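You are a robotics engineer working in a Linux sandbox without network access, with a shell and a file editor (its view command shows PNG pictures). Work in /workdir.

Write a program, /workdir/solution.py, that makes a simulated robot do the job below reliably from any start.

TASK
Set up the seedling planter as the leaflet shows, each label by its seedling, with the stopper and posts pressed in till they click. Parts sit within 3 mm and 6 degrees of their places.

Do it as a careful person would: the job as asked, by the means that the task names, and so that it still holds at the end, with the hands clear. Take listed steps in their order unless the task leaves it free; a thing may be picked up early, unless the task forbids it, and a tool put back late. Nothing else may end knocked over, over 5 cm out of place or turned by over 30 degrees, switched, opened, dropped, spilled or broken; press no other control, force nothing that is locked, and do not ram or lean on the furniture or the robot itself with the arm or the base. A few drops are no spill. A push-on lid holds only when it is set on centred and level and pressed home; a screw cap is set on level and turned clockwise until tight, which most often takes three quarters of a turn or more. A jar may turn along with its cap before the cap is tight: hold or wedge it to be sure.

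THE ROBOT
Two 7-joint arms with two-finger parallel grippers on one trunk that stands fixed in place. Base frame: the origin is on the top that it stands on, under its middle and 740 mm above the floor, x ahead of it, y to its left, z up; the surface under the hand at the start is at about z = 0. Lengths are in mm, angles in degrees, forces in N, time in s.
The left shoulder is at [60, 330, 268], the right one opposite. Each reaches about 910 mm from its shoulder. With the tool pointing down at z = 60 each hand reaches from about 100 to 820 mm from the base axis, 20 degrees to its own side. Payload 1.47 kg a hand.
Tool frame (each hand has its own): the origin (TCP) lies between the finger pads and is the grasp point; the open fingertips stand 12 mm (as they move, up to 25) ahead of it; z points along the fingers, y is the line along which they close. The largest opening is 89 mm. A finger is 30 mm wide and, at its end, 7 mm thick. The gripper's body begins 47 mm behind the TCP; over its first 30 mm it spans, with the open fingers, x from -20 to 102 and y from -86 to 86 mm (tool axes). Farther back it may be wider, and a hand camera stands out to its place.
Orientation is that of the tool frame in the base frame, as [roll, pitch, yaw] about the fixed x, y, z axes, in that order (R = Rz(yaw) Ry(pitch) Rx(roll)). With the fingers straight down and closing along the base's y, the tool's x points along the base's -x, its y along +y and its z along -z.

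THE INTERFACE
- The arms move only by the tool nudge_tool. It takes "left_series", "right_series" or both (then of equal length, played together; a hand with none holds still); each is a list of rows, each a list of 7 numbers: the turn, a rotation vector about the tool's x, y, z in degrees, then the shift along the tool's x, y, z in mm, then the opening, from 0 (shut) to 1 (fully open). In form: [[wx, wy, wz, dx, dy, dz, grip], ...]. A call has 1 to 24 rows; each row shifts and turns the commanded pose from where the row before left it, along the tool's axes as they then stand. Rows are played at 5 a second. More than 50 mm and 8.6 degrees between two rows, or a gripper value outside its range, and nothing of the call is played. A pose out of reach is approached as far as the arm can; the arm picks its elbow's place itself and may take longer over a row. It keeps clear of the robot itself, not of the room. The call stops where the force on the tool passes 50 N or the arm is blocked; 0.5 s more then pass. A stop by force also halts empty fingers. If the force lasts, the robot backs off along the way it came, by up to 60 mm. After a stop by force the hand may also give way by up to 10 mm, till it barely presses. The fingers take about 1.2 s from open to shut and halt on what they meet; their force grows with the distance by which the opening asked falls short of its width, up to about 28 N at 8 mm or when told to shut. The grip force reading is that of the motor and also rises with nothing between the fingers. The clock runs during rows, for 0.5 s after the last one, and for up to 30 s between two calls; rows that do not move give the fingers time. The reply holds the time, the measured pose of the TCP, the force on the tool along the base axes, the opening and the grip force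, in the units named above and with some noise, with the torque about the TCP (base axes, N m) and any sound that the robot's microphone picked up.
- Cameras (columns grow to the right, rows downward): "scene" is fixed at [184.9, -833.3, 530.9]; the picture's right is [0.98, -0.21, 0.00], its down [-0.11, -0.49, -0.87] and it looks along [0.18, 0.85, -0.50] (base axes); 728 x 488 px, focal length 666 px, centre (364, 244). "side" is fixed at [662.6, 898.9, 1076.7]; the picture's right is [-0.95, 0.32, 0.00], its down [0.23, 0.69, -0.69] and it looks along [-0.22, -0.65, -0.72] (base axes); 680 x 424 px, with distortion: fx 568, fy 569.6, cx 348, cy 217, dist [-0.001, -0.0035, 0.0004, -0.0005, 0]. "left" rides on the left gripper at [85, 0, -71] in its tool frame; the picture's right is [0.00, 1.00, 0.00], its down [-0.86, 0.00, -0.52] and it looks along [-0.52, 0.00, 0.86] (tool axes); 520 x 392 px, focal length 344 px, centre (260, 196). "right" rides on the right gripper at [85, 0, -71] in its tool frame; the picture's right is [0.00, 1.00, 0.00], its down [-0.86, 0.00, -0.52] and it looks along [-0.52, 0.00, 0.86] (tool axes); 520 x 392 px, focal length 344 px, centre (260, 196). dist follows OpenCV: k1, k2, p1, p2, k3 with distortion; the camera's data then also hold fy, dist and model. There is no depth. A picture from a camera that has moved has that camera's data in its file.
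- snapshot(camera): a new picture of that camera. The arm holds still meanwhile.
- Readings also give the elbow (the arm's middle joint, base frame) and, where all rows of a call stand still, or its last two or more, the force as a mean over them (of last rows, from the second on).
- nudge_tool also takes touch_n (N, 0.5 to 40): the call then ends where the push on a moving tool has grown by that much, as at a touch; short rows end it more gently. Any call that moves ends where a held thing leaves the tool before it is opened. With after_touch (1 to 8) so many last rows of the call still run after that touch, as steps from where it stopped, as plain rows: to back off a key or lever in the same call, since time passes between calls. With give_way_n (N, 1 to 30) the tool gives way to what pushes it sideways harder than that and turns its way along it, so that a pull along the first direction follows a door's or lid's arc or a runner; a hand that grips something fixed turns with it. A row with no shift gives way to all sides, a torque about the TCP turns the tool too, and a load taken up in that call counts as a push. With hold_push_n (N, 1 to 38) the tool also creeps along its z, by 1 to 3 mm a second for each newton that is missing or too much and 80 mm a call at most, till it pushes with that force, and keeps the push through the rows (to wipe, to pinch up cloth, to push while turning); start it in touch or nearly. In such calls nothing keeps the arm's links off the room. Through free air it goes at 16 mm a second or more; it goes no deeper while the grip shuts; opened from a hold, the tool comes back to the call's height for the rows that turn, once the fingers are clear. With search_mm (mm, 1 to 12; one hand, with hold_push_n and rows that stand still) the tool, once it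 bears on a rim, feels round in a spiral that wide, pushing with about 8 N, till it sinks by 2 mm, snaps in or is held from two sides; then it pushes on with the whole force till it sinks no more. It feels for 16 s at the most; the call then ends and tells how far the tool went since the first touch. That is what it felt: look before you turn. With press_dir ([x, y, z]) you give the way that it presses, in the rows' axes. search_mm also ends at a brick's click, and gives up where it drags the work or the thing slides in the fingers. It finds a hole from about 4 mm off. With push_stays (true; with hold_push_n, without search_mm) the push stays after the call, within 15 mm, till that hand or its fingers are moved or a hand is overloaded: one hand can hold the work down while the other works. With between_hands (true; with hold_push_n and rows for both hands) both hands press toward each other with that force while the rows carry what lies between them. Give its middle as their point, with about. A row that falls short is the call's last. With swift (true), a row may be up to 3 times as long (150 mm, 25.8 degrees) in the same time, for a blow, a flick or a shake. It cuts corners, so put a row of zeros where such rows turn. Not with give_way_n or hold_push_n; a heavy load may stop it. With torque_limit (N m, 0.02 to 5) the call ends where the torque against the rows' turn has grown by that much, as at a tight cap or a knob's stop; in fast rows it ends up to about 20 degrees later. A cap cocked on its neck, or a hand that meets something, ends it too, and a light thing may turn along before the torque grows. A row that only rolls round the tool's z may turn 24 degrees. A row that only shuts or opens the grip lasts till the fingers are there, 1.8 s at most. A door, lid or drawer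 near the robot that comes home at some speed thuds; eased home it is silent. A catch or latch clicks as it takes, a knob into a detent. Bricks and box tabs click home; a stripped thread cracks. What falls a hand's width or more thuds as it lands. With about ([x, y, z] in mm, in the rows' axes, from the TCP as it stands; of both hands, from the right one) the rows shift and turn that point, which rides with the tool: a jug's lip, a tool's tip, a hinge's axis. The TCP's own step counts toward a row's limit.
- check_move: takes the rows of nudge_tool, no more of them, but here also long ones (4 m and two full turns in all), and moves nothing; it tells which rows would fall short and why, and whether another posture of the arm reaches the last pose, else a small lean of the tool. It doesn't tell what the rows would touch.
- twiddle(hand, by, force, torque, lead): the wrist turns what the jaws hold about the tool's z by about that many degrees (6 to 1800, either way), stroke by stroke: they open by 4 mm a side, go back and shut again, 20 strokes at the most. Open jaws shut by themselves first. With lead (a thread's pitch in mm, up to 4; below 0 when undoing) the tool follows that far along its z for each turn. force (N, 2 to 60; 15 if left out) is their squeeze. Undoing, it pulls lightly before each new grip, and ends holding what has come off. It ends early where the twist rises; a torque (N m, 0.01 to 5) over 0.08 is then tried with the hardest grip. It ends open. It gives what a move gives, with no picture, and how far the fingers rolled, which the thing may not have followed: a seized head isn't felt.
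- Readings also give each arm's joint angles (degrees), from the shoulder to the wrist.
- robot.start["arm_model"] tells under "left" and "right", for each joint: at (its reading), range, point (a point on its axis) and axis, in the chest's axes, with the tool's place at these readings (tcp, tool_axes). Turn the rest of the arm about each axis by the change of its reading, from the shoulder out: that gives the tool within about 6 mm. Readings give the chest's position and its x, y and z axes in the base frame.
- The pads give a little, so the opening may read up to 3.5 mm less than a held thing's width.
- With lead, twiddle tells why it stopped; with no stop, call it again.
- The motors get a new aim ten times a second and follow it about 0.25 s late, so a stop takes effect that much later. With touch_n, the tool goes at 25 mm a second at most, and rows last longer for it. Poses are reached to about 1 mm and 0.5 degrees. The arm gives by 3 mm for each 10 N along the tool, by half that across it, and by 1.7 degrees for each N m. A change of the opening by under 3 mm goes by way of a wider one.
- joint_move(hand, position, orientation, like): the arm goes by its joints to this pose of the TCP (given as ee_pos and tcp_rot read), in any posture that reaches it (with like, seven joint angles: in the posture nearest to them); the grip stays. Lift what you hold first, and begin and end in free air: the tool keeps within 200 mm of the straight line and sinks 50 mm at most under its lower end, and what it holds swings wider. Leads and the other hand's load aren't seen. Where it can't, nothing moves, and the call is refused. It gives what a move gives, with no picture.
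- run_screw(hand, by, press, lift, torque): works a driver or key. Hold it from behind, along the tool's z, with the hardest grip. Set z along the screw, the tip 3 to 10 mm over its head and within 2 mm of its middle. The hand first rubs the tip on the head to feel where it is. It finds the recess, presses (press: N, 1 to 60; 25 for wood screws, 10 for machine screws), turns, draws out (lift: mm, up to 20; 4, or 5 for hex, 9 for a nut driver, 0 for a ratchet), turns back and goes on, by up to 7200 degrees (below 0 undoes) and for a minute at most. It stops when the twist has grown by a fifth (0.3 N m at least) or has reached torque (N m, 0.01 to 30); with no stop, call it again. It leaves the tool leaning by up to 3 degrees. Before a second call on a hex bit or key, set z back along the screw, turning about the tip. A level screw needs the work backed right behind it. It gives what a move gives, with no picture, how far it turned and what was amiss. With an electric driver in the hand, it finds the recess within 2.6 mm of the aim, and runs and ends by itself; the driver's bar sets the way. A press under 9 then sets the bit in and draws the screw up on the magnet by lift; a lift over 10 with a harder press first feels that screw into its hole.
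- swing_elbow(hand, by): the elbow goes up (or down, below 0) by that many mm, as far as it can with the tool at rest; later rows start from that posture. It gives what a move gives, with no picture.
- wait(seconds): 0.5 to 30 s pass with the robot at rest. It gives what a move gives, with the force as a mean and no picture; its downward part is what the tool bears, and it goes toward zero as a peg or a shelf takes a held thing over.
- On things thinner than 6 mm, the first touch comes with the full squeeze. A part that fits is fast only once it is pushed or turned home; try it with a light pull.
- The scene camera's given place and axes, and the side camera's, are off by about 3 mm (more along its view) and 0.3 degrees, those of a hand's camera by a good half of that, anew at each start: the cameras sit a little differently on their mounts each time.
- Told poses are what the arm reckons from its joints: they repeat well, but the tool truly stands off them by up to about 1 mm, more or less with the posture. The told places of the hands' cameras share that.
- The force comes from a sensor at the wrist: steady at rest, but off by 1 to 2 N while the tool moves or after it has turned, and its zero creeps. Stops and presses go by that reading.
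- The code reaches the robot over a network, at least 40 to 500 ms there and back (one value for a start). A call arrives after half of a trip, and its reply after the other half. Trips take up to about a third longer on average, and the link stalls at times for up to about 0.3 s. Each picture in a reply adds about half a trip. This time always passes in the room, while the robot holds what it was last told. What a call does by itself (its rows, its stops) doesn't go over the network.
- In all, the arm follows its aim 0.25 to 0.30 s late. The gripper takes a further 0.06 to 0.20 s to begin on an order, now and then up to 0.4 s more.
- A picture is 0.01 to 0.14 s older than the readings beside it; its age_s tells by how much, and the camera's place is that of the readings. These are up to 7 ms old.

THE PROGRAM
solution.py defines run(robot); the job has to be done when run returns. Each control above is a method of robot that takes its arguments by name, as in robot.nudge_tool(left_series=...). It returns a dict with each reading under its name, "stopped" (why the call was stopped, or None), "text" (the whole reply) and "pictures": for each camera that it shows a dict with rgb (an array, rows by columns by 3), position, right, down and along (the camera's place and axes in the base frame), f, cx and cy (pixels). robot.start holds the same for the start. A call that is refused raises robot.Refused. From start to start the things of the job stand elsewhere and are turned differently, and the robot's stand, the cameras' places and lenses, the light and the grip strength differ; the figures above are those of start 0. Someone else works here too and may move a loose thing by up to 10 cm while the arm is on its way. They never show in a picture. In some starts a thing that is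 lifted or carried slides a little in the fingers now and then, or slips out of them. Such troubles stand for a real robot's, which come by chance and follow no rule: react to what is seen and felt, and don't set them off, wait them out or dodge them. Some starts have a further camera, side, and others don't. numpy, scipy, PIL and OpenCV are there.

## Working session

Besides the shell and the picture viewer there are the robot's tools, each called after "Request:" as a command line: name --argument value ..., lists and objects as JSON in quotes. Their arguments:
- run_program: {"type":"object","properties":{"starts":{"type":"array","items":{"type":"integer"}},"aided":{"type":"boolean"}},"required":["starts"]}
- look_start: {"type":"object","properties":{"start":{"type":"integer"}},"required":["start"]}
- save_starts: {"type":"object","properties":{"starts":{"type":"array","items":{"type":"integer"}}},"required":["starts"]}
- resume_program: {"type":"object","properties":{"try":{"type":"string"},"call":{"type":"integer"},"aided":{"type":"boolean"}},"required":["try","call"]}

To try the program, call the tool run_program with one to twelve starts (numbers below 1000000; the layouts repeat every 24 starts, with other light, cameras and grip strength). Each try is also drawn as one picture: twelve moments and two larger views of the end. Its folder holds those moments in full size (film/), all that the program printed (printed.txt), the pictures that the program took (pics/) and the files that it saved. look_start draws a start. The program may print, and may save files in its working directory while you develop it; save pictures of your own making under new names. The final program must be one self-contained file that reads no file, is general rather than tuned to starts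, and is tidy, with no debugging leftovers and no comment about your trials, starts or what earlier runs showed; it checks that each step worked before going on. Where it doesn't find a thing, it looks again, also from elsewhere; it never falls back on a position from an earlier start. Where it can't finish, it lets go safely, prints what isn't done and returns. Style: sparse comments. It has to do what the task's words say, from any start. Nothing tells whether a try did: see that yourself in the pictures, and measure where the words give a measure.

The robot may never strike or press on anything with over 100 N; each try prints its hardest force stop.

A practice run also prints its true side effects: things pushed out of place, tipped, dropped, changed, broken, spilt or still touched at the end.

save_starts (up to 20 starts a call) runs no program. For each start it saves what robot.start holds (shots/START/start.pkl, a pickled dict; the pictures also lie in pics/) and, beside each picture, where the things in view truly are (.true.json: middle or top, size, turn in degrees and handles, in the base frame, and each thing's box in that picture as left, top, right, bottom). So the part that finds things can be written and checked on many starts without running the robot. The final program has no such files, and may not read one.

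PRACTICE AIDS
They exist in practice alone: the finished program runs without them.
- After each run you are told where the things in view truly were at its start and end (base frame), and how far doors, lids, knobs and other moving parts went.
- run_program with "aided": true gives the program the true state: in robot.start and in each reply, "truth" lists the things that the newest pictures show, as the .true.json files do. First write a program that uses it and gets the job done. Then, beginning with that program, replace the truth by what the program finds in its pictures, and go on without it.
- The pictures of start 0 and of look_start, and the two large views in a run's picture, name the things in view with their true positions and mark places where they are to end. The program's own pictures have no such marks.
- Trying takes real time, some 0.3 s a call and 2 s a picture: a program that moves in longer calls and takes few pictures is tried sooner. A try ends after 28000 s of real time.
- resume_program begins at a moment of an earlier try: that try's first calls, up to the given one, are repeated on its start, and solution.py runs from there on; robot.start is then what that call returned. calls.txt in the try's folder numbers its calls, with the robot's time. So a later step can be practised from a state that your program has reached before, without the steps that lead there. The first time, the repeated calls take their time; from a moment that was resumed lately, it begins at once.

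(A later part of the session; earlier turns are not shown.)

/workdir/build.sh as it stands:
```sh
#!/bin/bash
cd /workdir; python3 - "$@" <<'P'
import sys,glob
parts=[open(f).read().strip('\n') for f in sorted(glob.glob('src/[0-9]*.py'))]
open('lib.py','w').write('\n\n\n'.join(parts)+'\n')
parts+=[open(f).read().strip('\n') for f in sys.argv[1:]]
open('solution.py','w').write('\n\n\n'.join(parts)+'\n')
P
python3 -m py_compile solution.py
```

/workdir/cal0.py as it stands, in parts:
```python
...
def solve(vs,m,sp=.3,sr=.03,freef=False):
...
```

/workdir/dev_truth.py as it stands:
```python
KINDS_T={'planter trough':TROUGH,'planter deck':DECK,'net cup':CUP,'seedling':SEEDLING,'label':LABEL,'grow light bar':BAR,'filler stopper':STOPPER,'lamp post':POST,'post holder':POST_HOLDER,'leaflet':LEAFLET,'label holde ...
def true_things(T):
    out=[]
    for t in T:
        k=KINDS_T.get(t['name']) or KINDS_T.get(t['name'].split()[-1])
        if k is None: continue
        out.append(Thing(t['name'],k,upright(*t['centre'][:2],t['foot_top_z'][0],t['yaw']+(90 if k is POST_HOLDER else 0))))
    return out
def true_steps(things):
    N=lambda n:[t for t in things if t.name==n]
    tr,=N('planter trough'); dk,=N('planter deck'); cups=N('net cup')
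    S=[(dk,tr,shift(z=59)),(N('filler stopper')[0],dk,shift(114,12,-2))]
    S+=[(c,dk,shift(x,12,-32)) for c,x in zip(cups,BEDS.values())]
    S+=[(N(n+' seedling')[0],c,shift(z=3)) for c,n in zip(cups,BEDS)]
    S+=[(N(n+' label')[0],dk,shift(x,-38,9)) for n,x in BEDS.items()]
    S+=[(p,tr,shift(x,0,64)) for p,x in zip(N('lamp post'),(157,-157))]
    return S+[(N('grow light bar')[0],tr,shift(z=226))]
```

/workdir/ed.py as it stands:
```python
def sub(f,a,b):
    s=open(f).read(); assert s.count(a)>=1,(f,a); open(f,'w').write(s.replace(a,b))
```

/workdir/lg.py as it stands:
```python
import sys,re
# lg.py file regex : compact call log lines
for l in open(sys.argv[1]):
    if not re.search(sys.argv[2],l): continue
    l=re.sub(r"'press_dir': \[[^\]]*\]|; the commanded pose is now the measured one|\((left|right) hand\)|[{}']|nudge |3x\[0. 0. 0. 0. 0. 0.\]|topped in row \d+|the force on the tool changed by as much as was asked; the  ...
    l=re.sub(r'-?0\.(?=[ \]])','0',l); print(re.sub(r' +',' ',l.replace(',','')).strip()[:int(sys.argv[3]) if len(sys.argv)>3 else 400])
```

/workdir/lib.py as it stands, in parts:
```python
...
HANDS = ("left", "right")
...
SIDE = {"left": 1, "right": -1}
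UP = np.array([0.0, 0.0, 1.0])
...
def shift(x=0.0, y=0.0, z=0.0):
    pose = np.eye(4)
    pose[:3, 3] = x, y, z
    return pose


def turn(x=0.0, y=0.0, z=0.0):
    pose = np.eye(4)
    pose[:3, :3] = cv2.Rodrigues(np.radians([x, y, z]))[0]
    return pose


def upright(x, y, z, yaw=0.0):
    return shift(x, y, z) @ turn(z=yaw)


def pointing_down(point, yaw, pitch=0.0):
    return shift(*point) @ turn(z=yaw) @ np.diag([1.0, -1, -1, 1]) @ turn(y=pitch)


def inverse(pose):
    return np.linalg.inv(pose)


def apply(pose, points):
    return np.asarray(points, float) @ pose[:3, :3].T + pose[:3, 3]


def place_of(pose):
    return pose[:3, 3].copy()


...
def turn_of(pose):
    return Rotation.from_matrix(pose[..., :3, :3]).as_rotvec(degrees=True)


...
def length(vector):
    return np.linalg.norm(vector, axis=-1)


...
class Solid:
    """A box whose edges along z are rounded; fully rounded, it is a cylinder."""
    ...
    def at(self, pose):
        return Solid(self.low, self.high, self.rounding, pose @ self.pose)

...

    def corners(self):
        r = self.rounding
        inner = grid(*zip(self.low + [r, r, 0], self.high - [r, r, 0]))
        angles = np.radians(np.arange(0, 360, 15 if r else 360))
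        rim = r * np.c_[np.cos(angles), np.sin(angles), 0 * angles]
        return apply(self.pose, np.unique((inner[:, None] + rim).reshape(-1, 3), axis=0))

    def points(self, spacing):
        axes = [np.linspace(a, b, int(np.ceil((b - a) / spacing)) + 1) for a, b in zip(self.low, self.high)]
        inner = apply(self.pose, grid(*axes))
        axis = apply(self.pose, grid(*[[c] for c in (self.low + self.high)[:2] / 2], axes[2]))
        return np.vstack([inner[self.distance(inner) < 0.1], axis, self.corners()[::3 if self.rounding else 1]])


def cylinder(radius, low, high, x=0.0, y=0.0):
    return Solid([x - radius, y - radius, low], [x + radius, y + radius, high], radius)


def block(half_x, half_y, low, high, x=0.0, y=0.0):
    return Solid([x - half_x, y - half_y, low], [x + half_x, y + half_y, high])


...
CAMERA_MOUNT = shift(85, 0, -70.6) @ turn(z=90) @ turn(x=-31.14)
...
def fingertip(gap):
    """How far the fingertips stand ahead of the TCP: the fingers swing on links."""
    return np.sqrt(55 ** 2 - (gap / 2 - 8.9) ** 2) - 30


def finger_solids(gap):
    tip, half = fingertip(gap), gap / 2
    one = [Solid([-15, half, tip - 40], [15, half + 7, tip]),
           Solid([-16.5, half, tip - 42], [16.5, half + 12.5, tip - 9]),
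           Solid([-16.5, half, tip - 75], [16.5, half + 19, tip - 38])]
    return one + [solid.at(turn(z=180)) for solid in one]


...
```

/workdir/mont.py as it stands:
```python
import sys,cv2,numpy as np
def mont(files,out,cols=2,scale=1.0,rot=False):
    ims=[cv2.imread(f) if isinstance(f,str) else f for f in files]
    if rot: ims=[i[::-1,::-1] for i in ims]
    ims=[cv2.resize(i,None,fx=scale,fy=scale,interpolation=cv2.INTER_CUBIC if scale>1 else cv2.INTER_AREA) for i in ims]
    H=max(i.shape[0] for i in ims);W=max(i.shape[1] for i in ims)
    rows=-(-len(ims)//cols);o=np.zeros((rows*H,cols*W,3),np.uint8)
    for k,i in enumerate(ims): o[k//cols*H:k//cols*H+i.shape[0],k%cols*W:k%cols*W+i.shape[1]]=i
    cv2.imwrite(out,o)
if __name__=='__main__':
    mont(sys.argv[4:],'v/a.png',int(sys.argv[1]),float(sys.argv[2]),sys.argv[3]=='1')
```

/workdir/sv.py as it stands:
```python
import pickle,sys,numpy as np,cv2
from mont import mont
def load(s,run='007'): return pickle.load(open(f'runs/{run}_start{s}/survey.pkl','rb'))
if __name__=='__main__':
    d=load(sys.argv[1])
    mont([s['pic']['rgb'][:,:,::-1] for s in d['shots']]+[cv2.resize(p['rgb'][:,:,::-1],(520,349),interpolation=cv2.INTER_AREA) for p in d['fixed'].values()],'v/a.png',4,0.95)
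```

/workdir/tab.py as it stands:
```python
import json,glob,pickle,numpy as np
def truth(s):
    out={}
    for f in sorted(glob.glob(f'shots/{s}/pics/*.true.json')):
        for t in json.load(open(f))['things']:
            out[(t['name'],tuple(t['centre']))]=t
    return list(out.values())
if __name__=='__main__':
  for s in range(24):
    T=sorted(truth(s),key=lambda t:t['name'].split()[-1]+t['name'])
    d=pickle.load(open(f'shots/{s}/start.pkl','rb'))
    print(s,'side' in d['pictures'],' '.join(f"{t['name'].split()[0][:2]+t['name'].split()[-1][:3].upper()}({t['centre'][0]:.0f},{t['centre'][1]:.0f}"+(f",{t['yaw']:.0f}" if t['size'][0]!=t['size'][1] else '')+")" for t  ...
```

View /workdir/v/a.png

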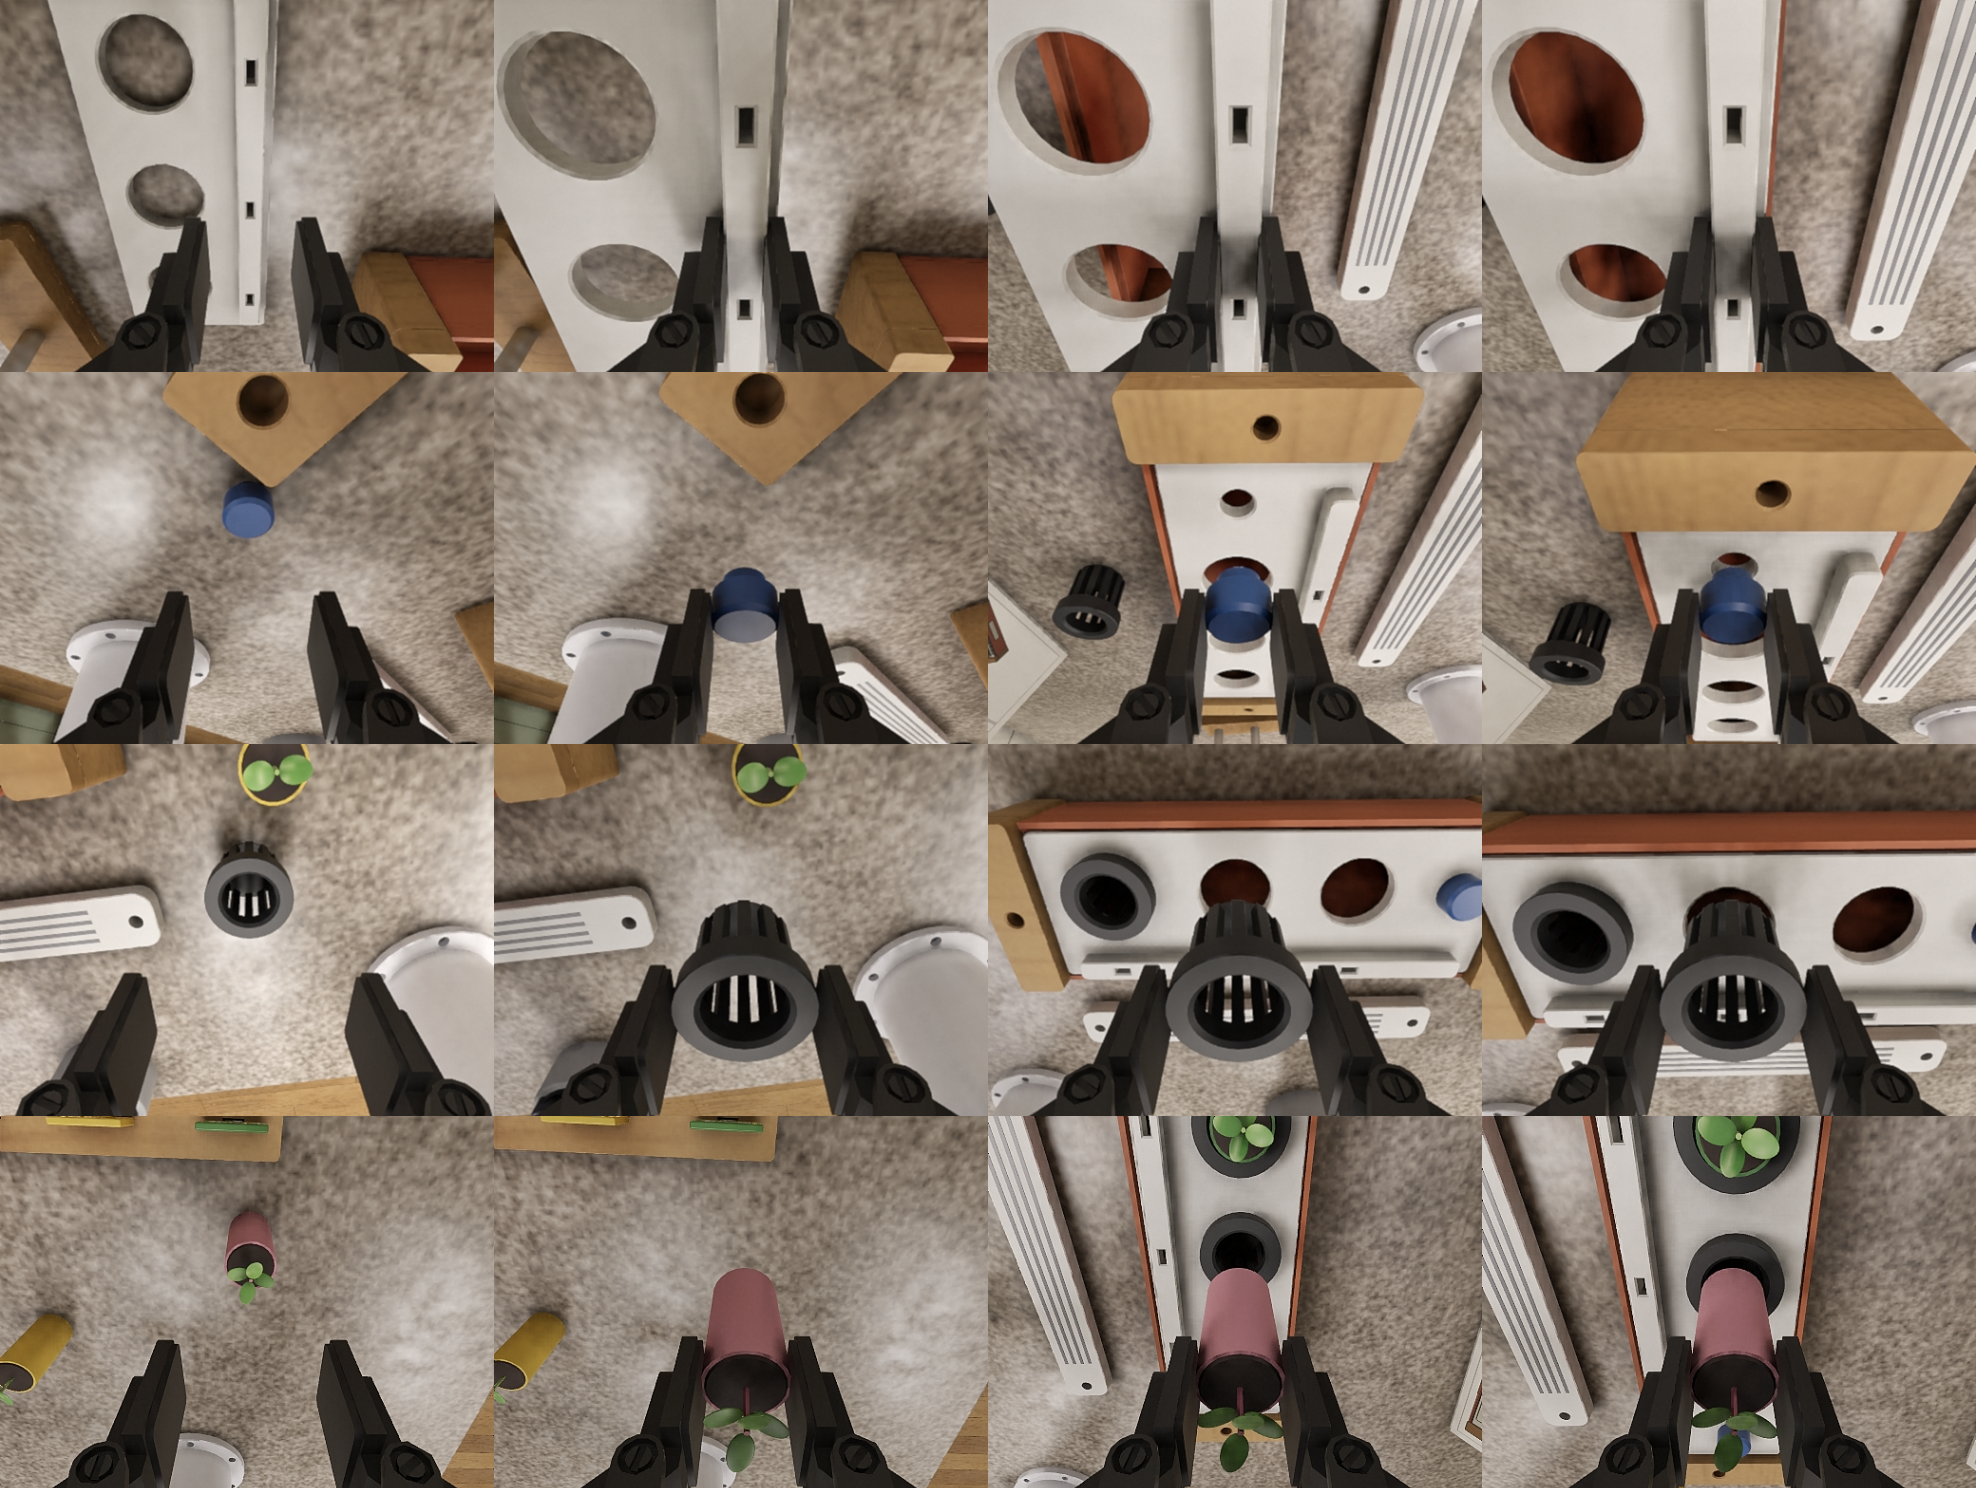

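View /workdir/v/b.png

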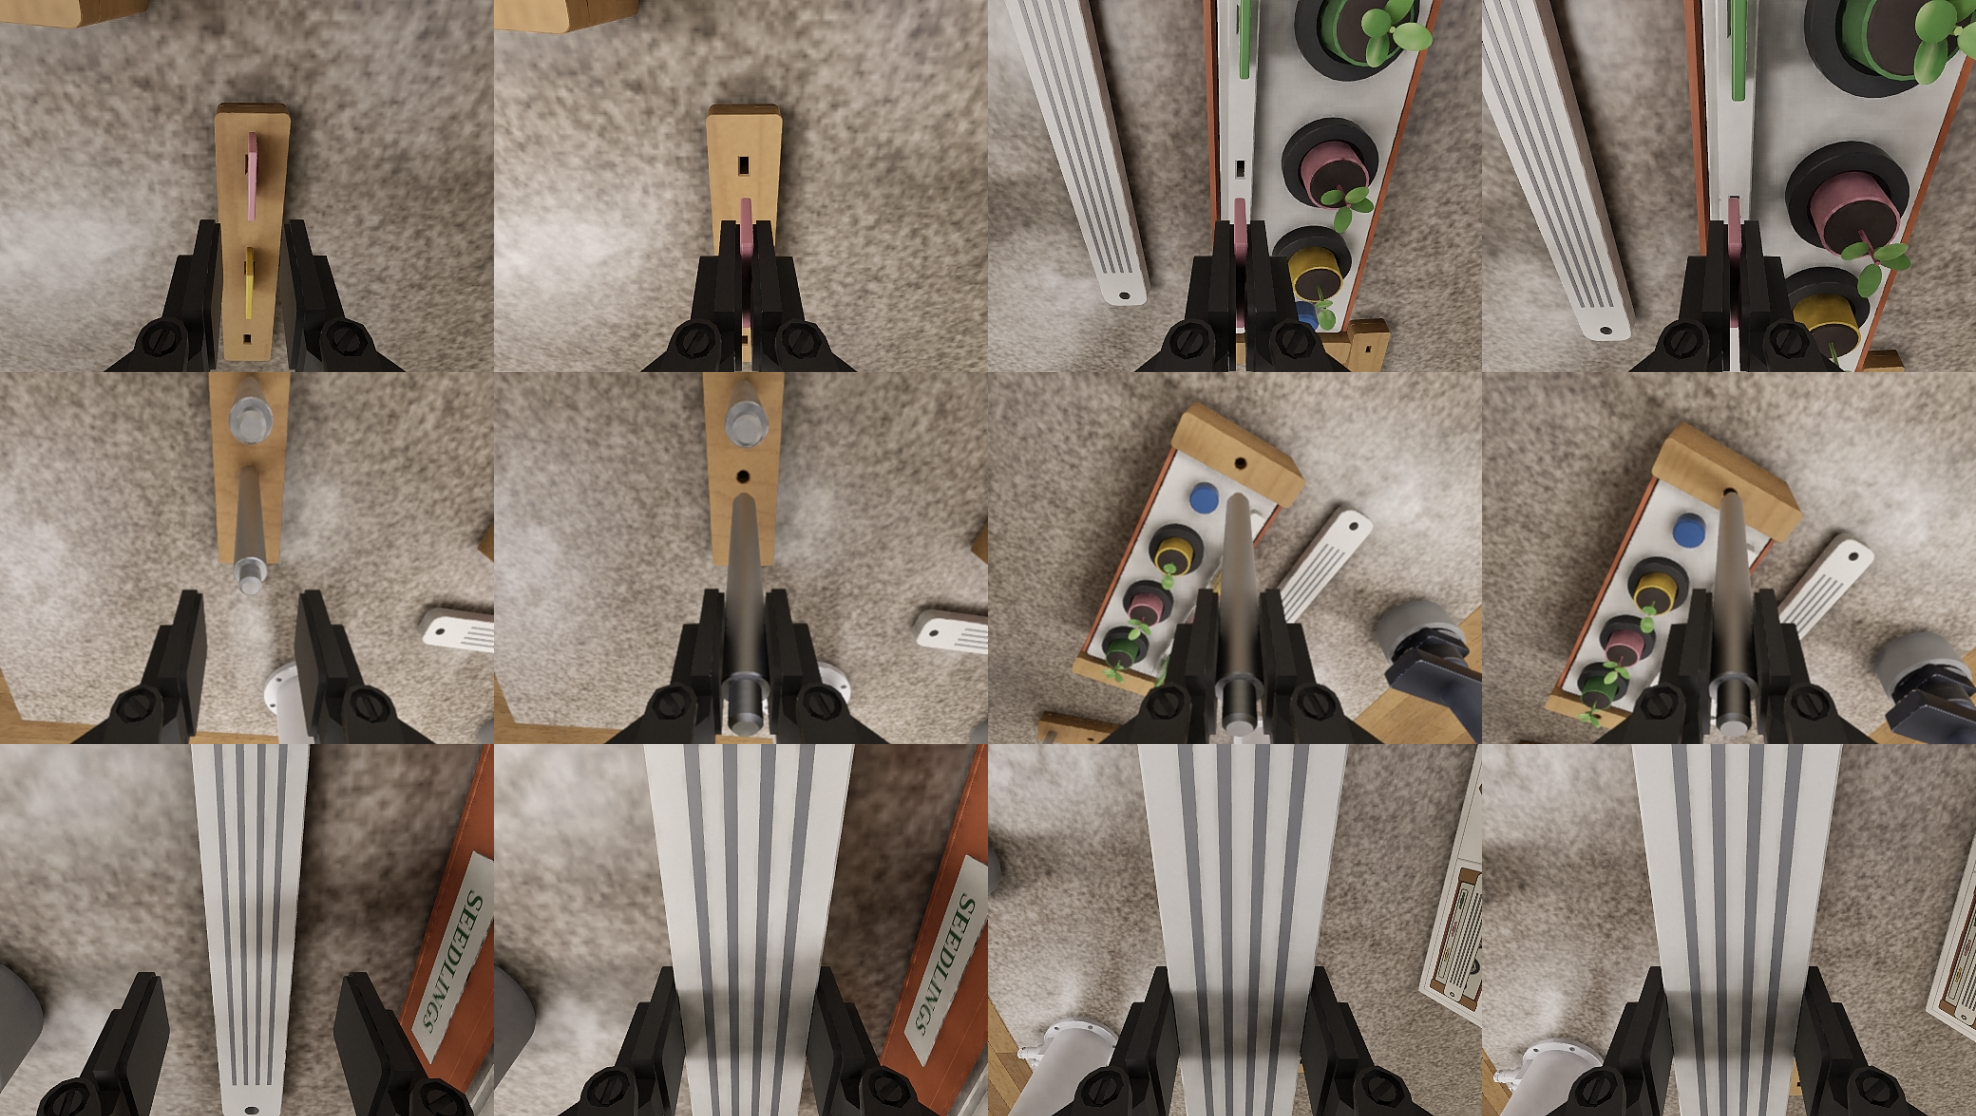

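```bash
cd /workdir
python3 - <<'E'
import tab,collections
for s in range(24):
    T=tab.truth(s)
    odd=[(t['name'],t['tilt'],t['centre'],t['foot_top_z']) for t in T if t['tilt']>0]
    c=collections.Counter(t['name'].split()[-1] for t in T)
    if odd or (c['cup'],c['seedling'],c['label'],c['post'],c['stopper'],c['bar'],c['deck'])!=(3,3,3,2,1,1,1): print(s,odd,c if not odd else '')
print({(t['name'],tuple(t['size']),tuple(t['foot_top_z'])) for s in range(24) for t in tab.truth(s)})
E
python3 lg.py runs/008_start7/printed.txt "STEP|search_mm|'touch_n': 4|TRUE.*(near|done)|goal" | cut -c1-260
python3 - <<'E'
from sv import *
d=load(14,'008')
S={s['tag']:s for s in d['shots']}
mont([S[t]['pic']['rgb'][:,:,::-1] for t in('1 hover','1 low','1 lifted','0 lifted','13 lifted','13 done')],'v/a.png',3,1)
print([k for k in d['start']])
E
```

```text
2 [('filler stopper', 180, [153.0, 478.0, 12.0], [0.0, 23.0])] 
14 [('filler stopper', 180, [387.0, 377.0, 12.0], [0.0, 23.0])] 
{('basil seedling', (32.0, 32.0, 87.0), (0.0, 87.0)), ('radish label', (40.0, 4.0, 37.0), (7.0, 44.0)), ('squash seedling', (32.0, 32.0, 87.0), (0.0, 87.0)), ('lamp post', (16.0, 16.0, 174.0), (8.0, 182.0)), ('basil label', (40.0, 4.0, 37.0), (7.0, 44.0)), ('planter trough', (344.0, 116.0, 76.0), (0.0, 76.0)), ('squash label', (40.0, 4.0, 37.0), (7.0, 44.0)), ('grow light bar', (344.0, 44.0, 19.0), (0.0, 19.0)), ('filler stopper', (26.0, 26.0, 23.0), (0.0, 23.0)), ('label holder', (220.0, 40.0, 18.0), (0.0, 18.0)), ('leaflet', (420.0, 193.0, 265.0), (0.0, 265.0)), ('radish seedling', (32.0, 32.0, 87.0), (0.0, 87.0)), ('planter deck', (282.0, 100.0, 22.0), (0.0, 22.0)), ('net cup', (53.0, 53.0, 52.0), (0.0, 52.0))}
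STEP 0 planter deck left 9 pitch 0 lean 0
goal [441.6 91.4 94. ] 59.0
TRUE 0 near [409.0 110.0 95.0] 59.0 1 [83.0 107.0] think [408.6 111.1 83.8] 58.9
# 86.8 l 11x[0 0 0 0 0 31.] g0 touch_n: 4 -> [441.7 91.0 105.6] [-179.9 0.7 58.9] F[-0.1 -0.1 -0.7] T[-0.17 0.01 0.0] o14.1/23.3 ["s : the force on the tool changed by as much as was asked; the commanded pose now lies on the rows line as far along as the tool 
# 94.6 l g0 hold_push_n: 10 search_mm: 4 -> [442.2 93.3 93.2] [-179.6 -2.0 59.2] F[-0.5 -0.9 0.8] T[0.01 -0.03 -0.03] o14.1/24.0 [the left tool went since the first touch: [0.4 2.6 -12.0] s : it sank and bears again or is held from two sides]
TRUE 0 done [410.0 112.0 69.0] 59.0 0 [58.0 80.0] think [410 113.9 58.5] 59.2
STEP 1 filler stopper left 11 pitch 0 lean 0
goal [458.4 215.9 93.3] 59.0
TRUE 1 near [458.0 214.0 82.0] -88.0 0 [71.0 94.0] think [458.9 215.7 73.8] 58.9
# 127.9 l 8x[ 0 0 0 0 0 24.] g0 touch_n: 4 -> [458.2 216.0 107.8] [-179.8 -0.2 58.9] F[0.0 0.1 0.1] T[0.03 0.0 0.0] o25.5/24.2 ["s : the force on the tool changed by as much as was asked; the commanded pose now lies on the rows line as far along as the tool go
# 132.3 l g0 hold_push_n: 10 search_mm: 4 -> [457.6 216.8 99.6] [-179.7 -0.1 58.8] F[-0.5 0.0 1.0] T[0.0 -0.02 0.01] o25.5/24.1 [the left tool went since the first touch: [-1.3 1.0 -8.0] heard: snap s : it sank and bears again or is held from two sides]
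TRUE 1 done [458.0 215.0 71.0] -88.0 0 [59.0 82.0] think [458.6 217.3 56.8] 58.8
STEP 2 net cup left 11 pitch 0 lean 0
['stopped', 'text', 'clock', 'left_ee_pos', 'left_tcp_rot', 'left_wrist_force', 'left_wrist_torque', 'left_opening', 'left_grasp_force', 'left_joint angles', 'left_elbow', 'right_ee_pos', 'right_tcp_rot', 'right_wrist_force', 'right_wrist_torque', 'right_opening', 'right_grasp_force', 'right_joint angles', 'right_elbow', 'chest position', 'chest axes', 'truth', 'pictures', 'arm_model']
```

View /workdir/v/a.png

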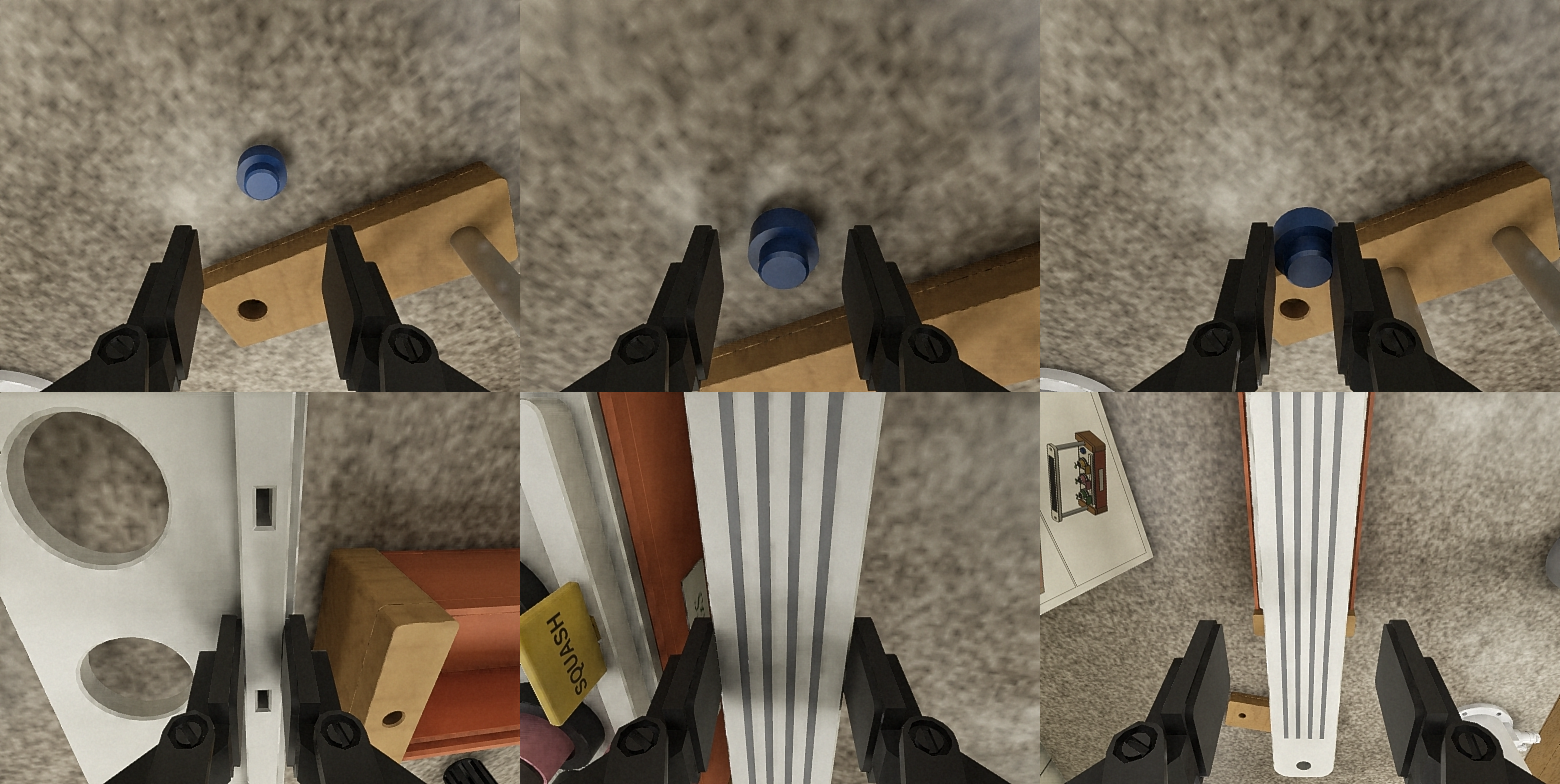

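```bash
cd /workdir
cat > src/40_seeing.py <<'E'
# ---------------------------------------------------------------- pictures

class View:
    """A picture from a hand's camera, with the tool's pose at that moment."""

    def __init__(self, picture, tool, mount, gap):
        self.rgb = np.asarray(picture["rgb"], np.float32)
        self.focal, self.centre = picture["f"], np.array([picture["cx"], picture["cy"]]) - 0.5
        self.size = np.array(self.rgb.shape[1::-1])
        self.tool, self.mount, self.gap = tool, mount, gap

    @property
    def pose(self):
        return self.tool @ self.mount

    def project(self, points):
        pose = self.pose
        local = (points - pose[:3, 3]) @ pose[:3, :3]
        return local[..., :2] / np.maximum(local[..., 2:], 1e-3) * self.focal + self.centre

    def rays(self, pixels):
        return np.concatenate([(pixels - self.centre) / self.focal, np.ones_like(pixels[..., :1])], -1)

    def sees(self, points, solids=(), border=4):
        pixels, eye = self.project(points), place_of(self.pose)
        seen = ((pixels > border) & (pixels < self.size - 1 - border)).all(-1)
        for solid in [*solids, *(finger.at(self.tool) for finger in finger_solids(self.gap))]:
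            seen[seen] = ~solid.hides(points[seen], eye)
        return seen


def sample(image, pixels, smoothness=cv2.INTER_CUBIC):
    flat = np.clip(pixels, -9, 9999).astype(np.float32).reshape(len(pixels), -1, 2)
    values = cv2.remap(image, flat, None, smoothness, borderMode=cv2.BORDER_REPLICATE)
    return values.reshape(pixels.shape[:-1] + image.shape[2:])


def table_matches(views, middle):
    """Spots of the table's grain that two views show: both views' numbers and both pixels."""
    axis, half, reach = np.arange(-380, 380, 1.2), 15, 8
    ground = np.stack(np.meshgrid(axis + middle[0], axis + middle[1], 0.0), -1)[:, :, 0]
    grains, usable = [], []
    for view in views:
        seen = sample(view.rgb, view.project(ground)).clip(0)
        grey, smooth = np.log(seen.mean(2) + 10), cv2.blur(seen, (3, 3))
        grains.append(cv2.GaussianBlur(grey, (0, 0), 1) - cv2.GaussianBlur(grey, (0, 0), 4))
        plain = (smooth.min(2) > 0.6 * smooth.max(2)) & (smooth.max(2) > 30) & view.sees(ground)
        plain &= view.pose[2, 3] > 0.55 * length(ground - place_of(view.pose))
        usable.append(cv2.erode(plain.astype(np.uint8), np.ones((41, 41)), borderValue=0))
    matches = []
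    for row, column in itertools.product(range(30, len(axis) - 30, 24), repeat=2):
        spot = ground[row, column]
        showing = sorted((i for i, mask in enumerate(usable) if mask[row, column]),
                         key=lambda i: length(place_of(views[i].pose) - spot))
        for other in showing[1:]:
            patch, field = (grains[i][row - r:row + r + 1, column - r:column + r + 1]
                            for i, r in ((showing[0], half), (other, half + reach)))
            likeness = cv2.matchTemplate(field, patch, cv2.TM_CCOEFF_NORMED)
            _, best, _, (u, v) = cv2.minMaxLoc(likeness)
            if best < 0.8 or min(u, v) == 0 or max(u, v) == 2 * reach:
                continue
            (a, b, c), (d, _, f), (g, h, i) = likeness[v - 1:v + 2, u - 1:u + 2]
            skew = (c + g - a - i) / 4
            bend = np.array([[2 * best - d - f, skew], [skew, 2 * best - b - h]])
            if np.linalg.eigvalsh(bend)[0] > 0.08:
                step = (np.linalg.solve(bend, [(f - d) / 2, (h - b) / 2]) + [u - reach, v - reach]) * 1.2
                matches.append([showing[0], other, *views[showing[0]].project(spot), *views[other].project(spot + [*step, 0])])
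    return np.array(matches).reshape(-1, 6)


def calibrate(views, middle):
    """The camera's mount, and the table's height, with which the views agree on the table's grain."""
    matches = table_matches(views, middle)
    numbers, rays = matches[:, :2].astype(int), views[0].rays(matches[:, 2:].reshape(-1, 2, 2))
    spread = np.r_[2, 2, 3, 0.2, 0.2, 0.2, 1, [0.25, 0.25, 0.25, 0.03, 0.03, 0.03] * len(views)]

    def misfit(scaled):
        change = scaled * spread
        poses = np.array([view.tool @ CAMERA_MOUNT @ nudged(change[:6] + own)
                          for view, own in zip(views, change[7:].reshape(-1, 6))])[numbers]
        ways = (poses[..., :3, :3] @ rays[..., None])[..., 0]
        spots = poses[..., :2, 3] + ways[..., :2] * (change[6] - poses[..., 2:3, 3]) / ways[..., 2:]
        apart = (spots[:, 0] - spots[:, 1]).ravel() / 0.15
        return np.r_[apart / (1 + (apart / softness) ** 2) ** 0.4, scaled]

    found = np.zeros(len(spread))
    for softness in (20, 2):
        found = least_squares(misfit, found, max_nfev=30).x
    return CAMERA_MOUNT @ nudged(found[:6] * spread[:6]), found[6] * spread[6]


def edge_profiles(view, pieces, reach):
    """How sharply the colour changes across each piece of edge, every half pixel out to reach."""
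    pixels = view.project(pieces)
    along = np.gradient(pixels, axis=1)
    across = along[..., ::-1] * [1, -1] / (length(along)[..., None] + 1e-9)
    offsets = np.arange(-2 * reach - 1, 2 * reach + 2) / 2
    colours = sample(view.rgb, pixels[:, :, None] + across[:, :, None] * offsets[:, None])
    change = colours[:, :, 2:] - colours[:, :, :-2]
    change = 3 * change - 2 * change.mean(-1, keepdims=True)
    steady = np.maximum(length(change.mean(1)) - 0.5 * length(change.std(1)), 0)
    return steady / (colours.mean((1, 2, 3))[:, None] + 40), across


def fit_edges(kind, pose, views, spread, solids=(), frame=None):
    """Moves a pose until the kind's edges lie on those in the views.

    spread: how far off the pose may be, along and about the axes of frame.
    Returns the pose, the share of the visible edges that were found, and their number.
    """
    frame = shift(*apply(pose, kind.middle)) if frame is None else frame
    spread, rest = np.array(spread, float), inverse(frame) @ pose
    dice, state = np.random.default_rng(0), np.zeros(6)
    for rough in (True, False, False):
        now = frame @ nudged(state * spread) @ rest
        moves = [frame @ nudged((state + step) * spread) @ rest @ inverse(now) for step in np.eye(6) * 0.01]
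        reach = 45 if rough else 6
        strengths, slopes, scales = [], [], []
        for view in views:
            pieces = kind.visible_edges(now, view, solids)
            if len(pieces):
                strength, across = edge_profiles(view, pieces, reach)
                pixels = view.project(pieces)
                strengths.append(strength)
                slopes.append(np.stack([((view.project(apply(move, pieces)) - pixels) * across).sum(-1).mean(1) / 0.01
                                        for move in moves], 1))
                scales.append(view.focal / length(pieces[:, 0] - place_of(view.pose)))
        if not strengths:
            return pose, 0.0, 0
        strength, slope, scale = np.vstack(strengths).astype(np.float32), np.vstack(slopes), np.concatenate(scales)
        rows, offsets = np.arange(len(slope)), np.arange(-2 * reach, 2 * reach + 1) / 2
        step = np.zeros(6)
        if rough:
            trials, width = dice.normal(size=(2500, 6)), max(np.median(length(slope)), 1.0)
            evidence = strength / (strength + 0.12)
            for scatter in (0.25, 0.12, 0.06, 0.03, 0.015):
                blurred = cv2.GaussianBlur(evidence, (0, 1), max(1.2 * scatter * width, 1.0))
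                columns = np.rint(2 * (trials @ slope.T + reach)).astype(int).clip(0, 4 * reach)
                best = trials[np.argsort(0.15 * (trials ** 2).sum(1) - blurred[rows, columns].sum(1))[:40]]
                trials = np.vstack([best, best.repeat(25, 0) + scatter * dice.normal(size=(1000, 6))])
            step = best[0]
        before, after = np.roll(strength, 1, 1), np.roll(strength, -1, 1)
        peak = (strength > before) & (strength >= after) & (strength > 0.04) & (abs(offsets) < reach)
        places = offsets + np.where(peak, (after - before) / (4 * (2 * strength - before - after) + 1e-9), 0)
        noise = np.hypot(0.25, 0.1 * scale)
        for window in (4, 3, 2.5, 2.5, 2.5):
            off = (places - (slope @ step)[:, None]) / (window * noise[:, None])
            trust = peak * strength / (strength + 0.1) / (1 + off ** 2) ** 2
            chosen = trust.argmax(1)
            weight = trust[rows, chosen] / (2 * noise) ** 2
            step = np.linalg.solve((slope.T * weight) @ slope + np.eye(6), (slope.T * weight) @ places[rows, chosen] - state)
        state = state + step
    found = (peak & (strength > 0.1) & (abs(places - (slope @ step)[:, None]) < 2.5 * noise[:, None])).any(1)
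    return frame @ nudged(state * spread) @ rest, found.mean(), found.sum()
E
cat > src/30_parts.py <<'E'
# ---------------------------------------------------------------- the kit

ALONG_PIECE = np.linspace(0.07, 0.93, 7)


def line(start, end, girth=0.0):
    """An edge as short pieces of points (x, y, z, girth); with a girth, the outline of a rod about it."""
    start, end = np.array([*start, girth]), np.array([*end, girth])
    count = int(np.ceil(np.sqrt(length(end - start) / 3)))
    return start + (end - start) * (np.arange(count)[:, None] + ALONG_PIECE)[..., None] / count


def rod(radius, low, high):
    return np.vstack([line((0, 0, low), (0, 0, high), side * radius) for side in (1, -1)])


def ring(radius, z, x=0.0, y=0.0):
    count = 8 if radius < 7 else 12 if radius < 15 else 16
    angle = (np.arange(count)[:, None] + ALONG_PIECE) * 2 * np.pi / count
    return np.stack([x + radius * np.cos(angle), y + radius * np.sin(angle), z + 0 * angle, 0 * angle], -1)


def oblong(half_x, half_y, z, x=0.0, y=0.0, corner=0.0):
    a, b = half_x - corner, half_y - corner
    return np.vstack([line((x - a, y + side * half_y, z), (x + a, y + side * half_y, z)) for side in (1, -1)]
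                     + [line((x + side * half_x, y - b, z), (x + side * half_x, y + b, z)) for side in (1, -1)])


class Kind:
    """A part's shape, with its origin under its middle, and how the fingers hold it."""

    def __init__(self, solids, edges, turns=(0,), grip=None, width=0.0, depth=0.0):
        self.solids, self.edges, self.turns = solids, np.vstack(edges), turns
        self.grip, self.width, self.depth = grip, width, depth
        self.round = len(turns) > 2
        self.height = max(solid.corners()[:, 2].max() for solid in solids)
        self.middle = UP * self.height / 2
        self.points = np.vstack([solid.points(20) for solid in solids])

    def visible_edges(self, pose, view, solids):
        eye = apply(inverse(pose), place_of(view.pose))
        toward, girth = eye * [1, 1, 0] / length(eye[:2]), self.edges[..., 3:]
        near = np.minimum(abs(girth) / length(eye[:2]), 1)
        pieces = self.edges[..., :3] + abs(girth) * near * toward + girth * np.sqrt(1 - near ** 2) * np.cross(UP, toward)
        probes = pieces[:, ::3]
        seen = view.sees(apply(pose, probes), solids) & (near[:, ::3, 0] < 0.7)
        for solid in self.solids:
            seen &= ~solid.hides(probes, eye, -0.25)
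        return apply(pose, pieces[seen.all(1)])

    def held_by(self, yaw, pitch):
        """The tool's pose in the part's frame; a leaning finger reaches as deep with its lower corner."""
        corner = -15 * np.sign(pitch)
        lean = pointing_down([corner * np.interp(abs(pitch), (0, 30, 45), (1, 0.4, 0)), 0, 0], 0, pitch)
        return upright(*self.grip, yaw) @ lean @ shift(-corner, 0, -fingertip(self.width))

    def tipped(self, lean):
        pivot = shift(*self.grip) @ shift(y=-np.sign(lean) * self.width / 2)
        return pivot @ turn(x=lean) @ inverse(pivot)


ANY_WAY, EITHER_WAY = range(0, 360, 15), (0, 180)
BEDS = {"basil": -96, "radish": -21, "squash": 54}
ENDS = (157, -157)

TROUGH = Kind([block(142, 55, 0, 66), *(block(15, 58, 0, 76, x) for x in ENDS)],
              [*(oblong(15, 58, 76, x, corner=5) for x in ENDS), *(ring(5.4, 76, x) for x in ENDS),
               *(line((-140, y, z), (140, y, z)) for y in (-55, 55) for z in (0, 66))])
DECK = Kind([block(141, 50, 0, 8), block(125, 7, 8, 22, y=-38)],
            [oblong(141, 50, 8, corner=5), oblong(141, 50, 0, corner=5), oblong(125, 7, 22, y=-38, corner=3), ring(9, 8, 114, 12),
             *(ring(22.6, 8, x, 12) for x in BEDS.values()), *(oblong(5.5, 2.3, 22, x, -38) for x in BEDS.values())],
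            grip=(0, -38, 10), width=14, depth=18)
STOPPER = Kind([cylinder(8.5, 0, 7), cylinder(13, 7, 23)],
               [ring(8.5, 0), ring(13, 10), ring(13, 21), ring(11, 23), rod(13, 10, 21), rod(8.5, 0, 7)],
               ANY_WAY, grip=(0, 0, 10), width=26, depth=7)
CUP = Kind([cylinder(21, 0, 38), cylinder(26.5, 38, 52)],
           [ring(26.5, 52), ring(26.5, 38), ring(19, 52), ring(21, 0), rod(26.5, 38, 52), rod(21, 0, 38)],
           ANY_WAY, grip=(0, 0, 40.5), width=53, depth=38)
SEEDLING = Kind([cylinder(16, 0, 67), cylinder(17, 78, 87)], [ring(16, 67), ring(14, 67), ring(16, 0), rod(16, 0, 67)],
                ANY_WAY, grip=(0, 0, 51), width=32, depth=48)
LABEL = Kind([block(5, 2, 0, 13), block(20, 2, 13, 37)],
             [oblong(20, 2, 37), oblong(20, 2, 13), *(line((x, y, 13), (x, y, 37)) for x in (-20, 20) for y in (-2, 2))],
             grip=(0, 0, 19), width=4, depth=11)
POST = Kind([cylinder(5, 0, 12), cylinder(8, 12, 162), cylinder(4.5, 162, 174)],
            [rod(8, 12, 162), ring(8, 12), ring(8, 162), ring(4.5, 174), rod(4.5, 162, 174), ring(5, 0), rod(5, 0, 12)],
            ANY_WAY, grip=(0, 0, 130), width=16, depth=12)
BAR = Kind([block(172, 22, 0, 19)],
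           [oblong(172, 22, 19, corner=10), *(ring(5.2, 19, x) for x in ENDS), *(oblong(125, 1.5, 19, y=y) for y in (-12, -4, 4, 12))],
           EITHER_WAY, grip=(0, 0, 4), width=44, depth=14)
LABEL_HOLDER = Kind([block(110, 20, 0, 18)], [oblong(110, 20, z, corner=5) for z in (0, 18)], EITHER_WAY)
POST_HOLDER = Kind([block(90, 30, 0, 20)], [*(oblong(90, 30, z, corner=5) for z in (0, 20)), ring(9.5, 20, -65)])
LEAFLET = Kind([Solid([-210, 0, -4], [210, 325, 0], pose=shift(0, -96, 3) @ turn(x=54)), block(180, 50, 0, 120, y=46)],
               [line((-210, -96, 3), (210, -96, 3))])


class Thing:
    def __init__(self, name, kind, pose):
        self.name, self.kind, self.host, self.local = name, kind, None, pose

    @property
    def pose(self):
        return self.local if self.host is None else self.host.pose @ self.local

    @pose.setter
    def pose(self, pose):
        self.local = pose if self.host is None else inverse(self.host.pose) @ pose

    def rest_on(self, host):
        pose, self.host = self.pose, host
        self.pose = pose

    def solids(self):
        return [solid.at(self.pose) for solid in self.kind.solids]
E
python3 - <<'E'
from ed import sub
sub('src/00_geometry.py','''def upright(''','''def nudged(change):
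    return shift(*change[:3]) @ turn(*change[3:])


def upright(''')
sub('src/00_geometry.py','''    def corners(self):''','''    def hides(self, points, eye, margin=0.0):
        """Which of the points it covers, seen from eye."""
        half = (self.high - self.low) / 2 + margin
        start = (eye - self.pose[:3, 3]) @ self.pose[:3, :3] - (self.low + self.high) / 2
        way = (points - eye) @ self.pose[:3, :3] + 1e-9
        enter, leave = (-start / way - half / abs(way)).max(-1), (-start / way + half / abs(way)).min(-1)
        if self.rounding:
            speed = length(way[..., :2]) ** 2
            middle = -way[..., :2] @ start[:2] / speed
            span = np.sqrt(np.maximum(middle ** 2 - (start[:2] @ start[:2] - half[0] ** 2) / speed, 0))
            enter, leave = np.maximum(enter, middle - span), np.minimum(leave, middle + span)
        return np.maximum(enter, 0) < np.minimum(leave, 0.999)

    def corners(self):''')
E
./build.sh; cat > data.py <<'E'
from lib import *
import pickle,os,time
from mont import mont
np.set_printoptions(precision=2,suppress=True,linewidth=170)
exec(open('dev_truth.py').read())
RUNS=['007_start%d'%s for s in(5,7,10,16,19,20,21,23)]+['008_start%d'%s for s in(0,1,14)]
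def told(pic):
    T=shift(*pic['position']); T[:3,:3]=Rotation.from_matrix(np.array([pic['right'],pic['down'],pic['along']]).T).as_matrix(); return T
def views(run,redo=False):
    d=pickle.load(open(f'runs/{run}/survey.pkl','rb')); out=[]; f=f'runs/{run}/cal.pkl'
    cal=pickle.load(open(f,'rb')) if os.path.exists(f) and not redo else {}
    for h in HANDS:
        S=[s for s in d['shots'] if s['hand']==h]
        tools=[told(s['pic'])@inverse(CAMERA_MOUNT) for s in S]
        off=np.median([place_of(t)-place_of(s['pose']) for t,s in zip(tools,S)],0)
        vs=[]
        for s,t in zip(S,tools):
            v=View(s['pic'],shift(*-off)@t,CAMERA_MOUNT,s['gap']); v.tag=s.get('tag','survey'); v.hand=h; v.truth=s['truth']; v.joints=s['joints']; vs.append(v)
        if h not in cal: cal[h]=calibrate([v for v in vs if v.tag=='survey'],(330,300*SIDE[h]))
        for v in vs: v.mount=cal[h][0]; v.tool=shift(z=-cal[h][1])@v.tool; v.table=cal[h][1]
        out+=vs
    pickle.dump(cal,open(f,'wb'))
    return out
def six(T): return np.r_[place_of(T),turn_of(T)]
def draw(v,kind,pose,solids=(),size=480,pad=12,box=None,gamma=.8):
    P=kind.visible_edges(pose,v,solids); uv=v.project(P)
    if box is None:
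        if not len(P): return np.zeros((size,size,3),np.uint8)
        lo,hi=uv.min((0,1))-pad,uv.max((0,1))+pad; c=(lo+hi)/2; w=(hi-lo).max()
    else: c,w=np.array(box[:2]),box[2]
    k=size/w; g=(np.arange(size)-size/2)/k
    im=(255*(sample(v.rgb,np.stack(np.meshgrid(g+c[0],g+c[1]),-1)).clip(0,255)/255)**gamma).astype(np.uint8)[:,:,::-1].copy()
    for p in ((uv-c)*k+size/2)[:,1::2].reshape(-1,2): cv2.circle(im,tuple(np.rint(p*8).astype(int).tolist()),6,(255,255,0),-1,cv2.LINE_AA,3)
    return im
if __name__=='__main__':
    for r in RUNS:
        t=time.time(); vs=views(r,True)
        for h in HANDS:
            v=[v for v in vs if v.hand==h][0]; print(r,h,six(inverse(CAMERA_MOUNT)@v.mount),round(v.table,2),round(time.time()-t))
E
python3 data.py
```

```text
007_start5 left [ 0.17  0.32  2.42 -0.12  0.13 -0.03] 0.07 5
007_start5 right [ 0.21 -0.11  0.18  0.06  0.13  0.09] 0.62 5
007_start7 left [ 0.33 -0.75 -3.54  0.    0.07 -0.01] -0.15 5
007_start7 right [ 1.59  0.98  0.75 -0.11  0.14 -0.02] -0.1 5
007_start10 left [ 0.02 -0.91  2.11 -0.07  0.21 -0.03] 0.11 5
007_start10 right [-1.    0.01 -4.33 -0.09  0.22  0.06] 0.34 5
007_start16 left [-0.7   0.65  1.1   0.11  0.04 -0.14] -0.09 6
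007_start16 right [-0.52 -0.5  -1.38 -0.19  0.03 -0.05] 0.02 6
007_start19 left [ 1.11 -3.17 -0.19  0.02  0.08  0.02] 0.18 6
007_start19 right [-0.17 -1.85 -0.57 -0.09 -0.21 -0.06] -0.06 6
007_start20 left [ 0.44 -0.24 -0.92 -0.12  0.14 -0.15] -0.13 5
007_start20 right [ 0.05  1.61 -4.   -0.08  0.01 -0.25] -0.34 5
007_start21 left [ 0.58 -0.29 -0.22  0.15  0.11 -0.05] 0.06 5
007_start21 right [-0.8  -2.5  -0.47 -0.08  0.04  0.06] 0.71 5
007_start23 left [-0.54 -0.84 -1.26  0.05 -0.11 -0.17] -0.1 5
007_start23 right [ 0.23  2.15  1.47 -0.13 -0.14 -0.2 ] -0.36 5
008_start0 left [-1.34  0.   -0.11 -0.13 -0.07  0.04] -0.01 5
008_start0 right [-1.67 -0.78  2.39 -0.01 -0.05  0.11] -0.1 5
008_start1 left [-1.23 -0.8  -0.85 -0.08  0.08 -0.17] -0.08 4
008_start1 right [-0.78  1.59  2.5   0.15  0.09  0.09] 0.19 4
008_start14 left [-1.33  2.8  -0.53 -0.08  0.07 -0.06] 0.45 5
008_start14 right [-0.8  -2.3   3.2   0.09 -0.09  0.07] -0.23 5
```

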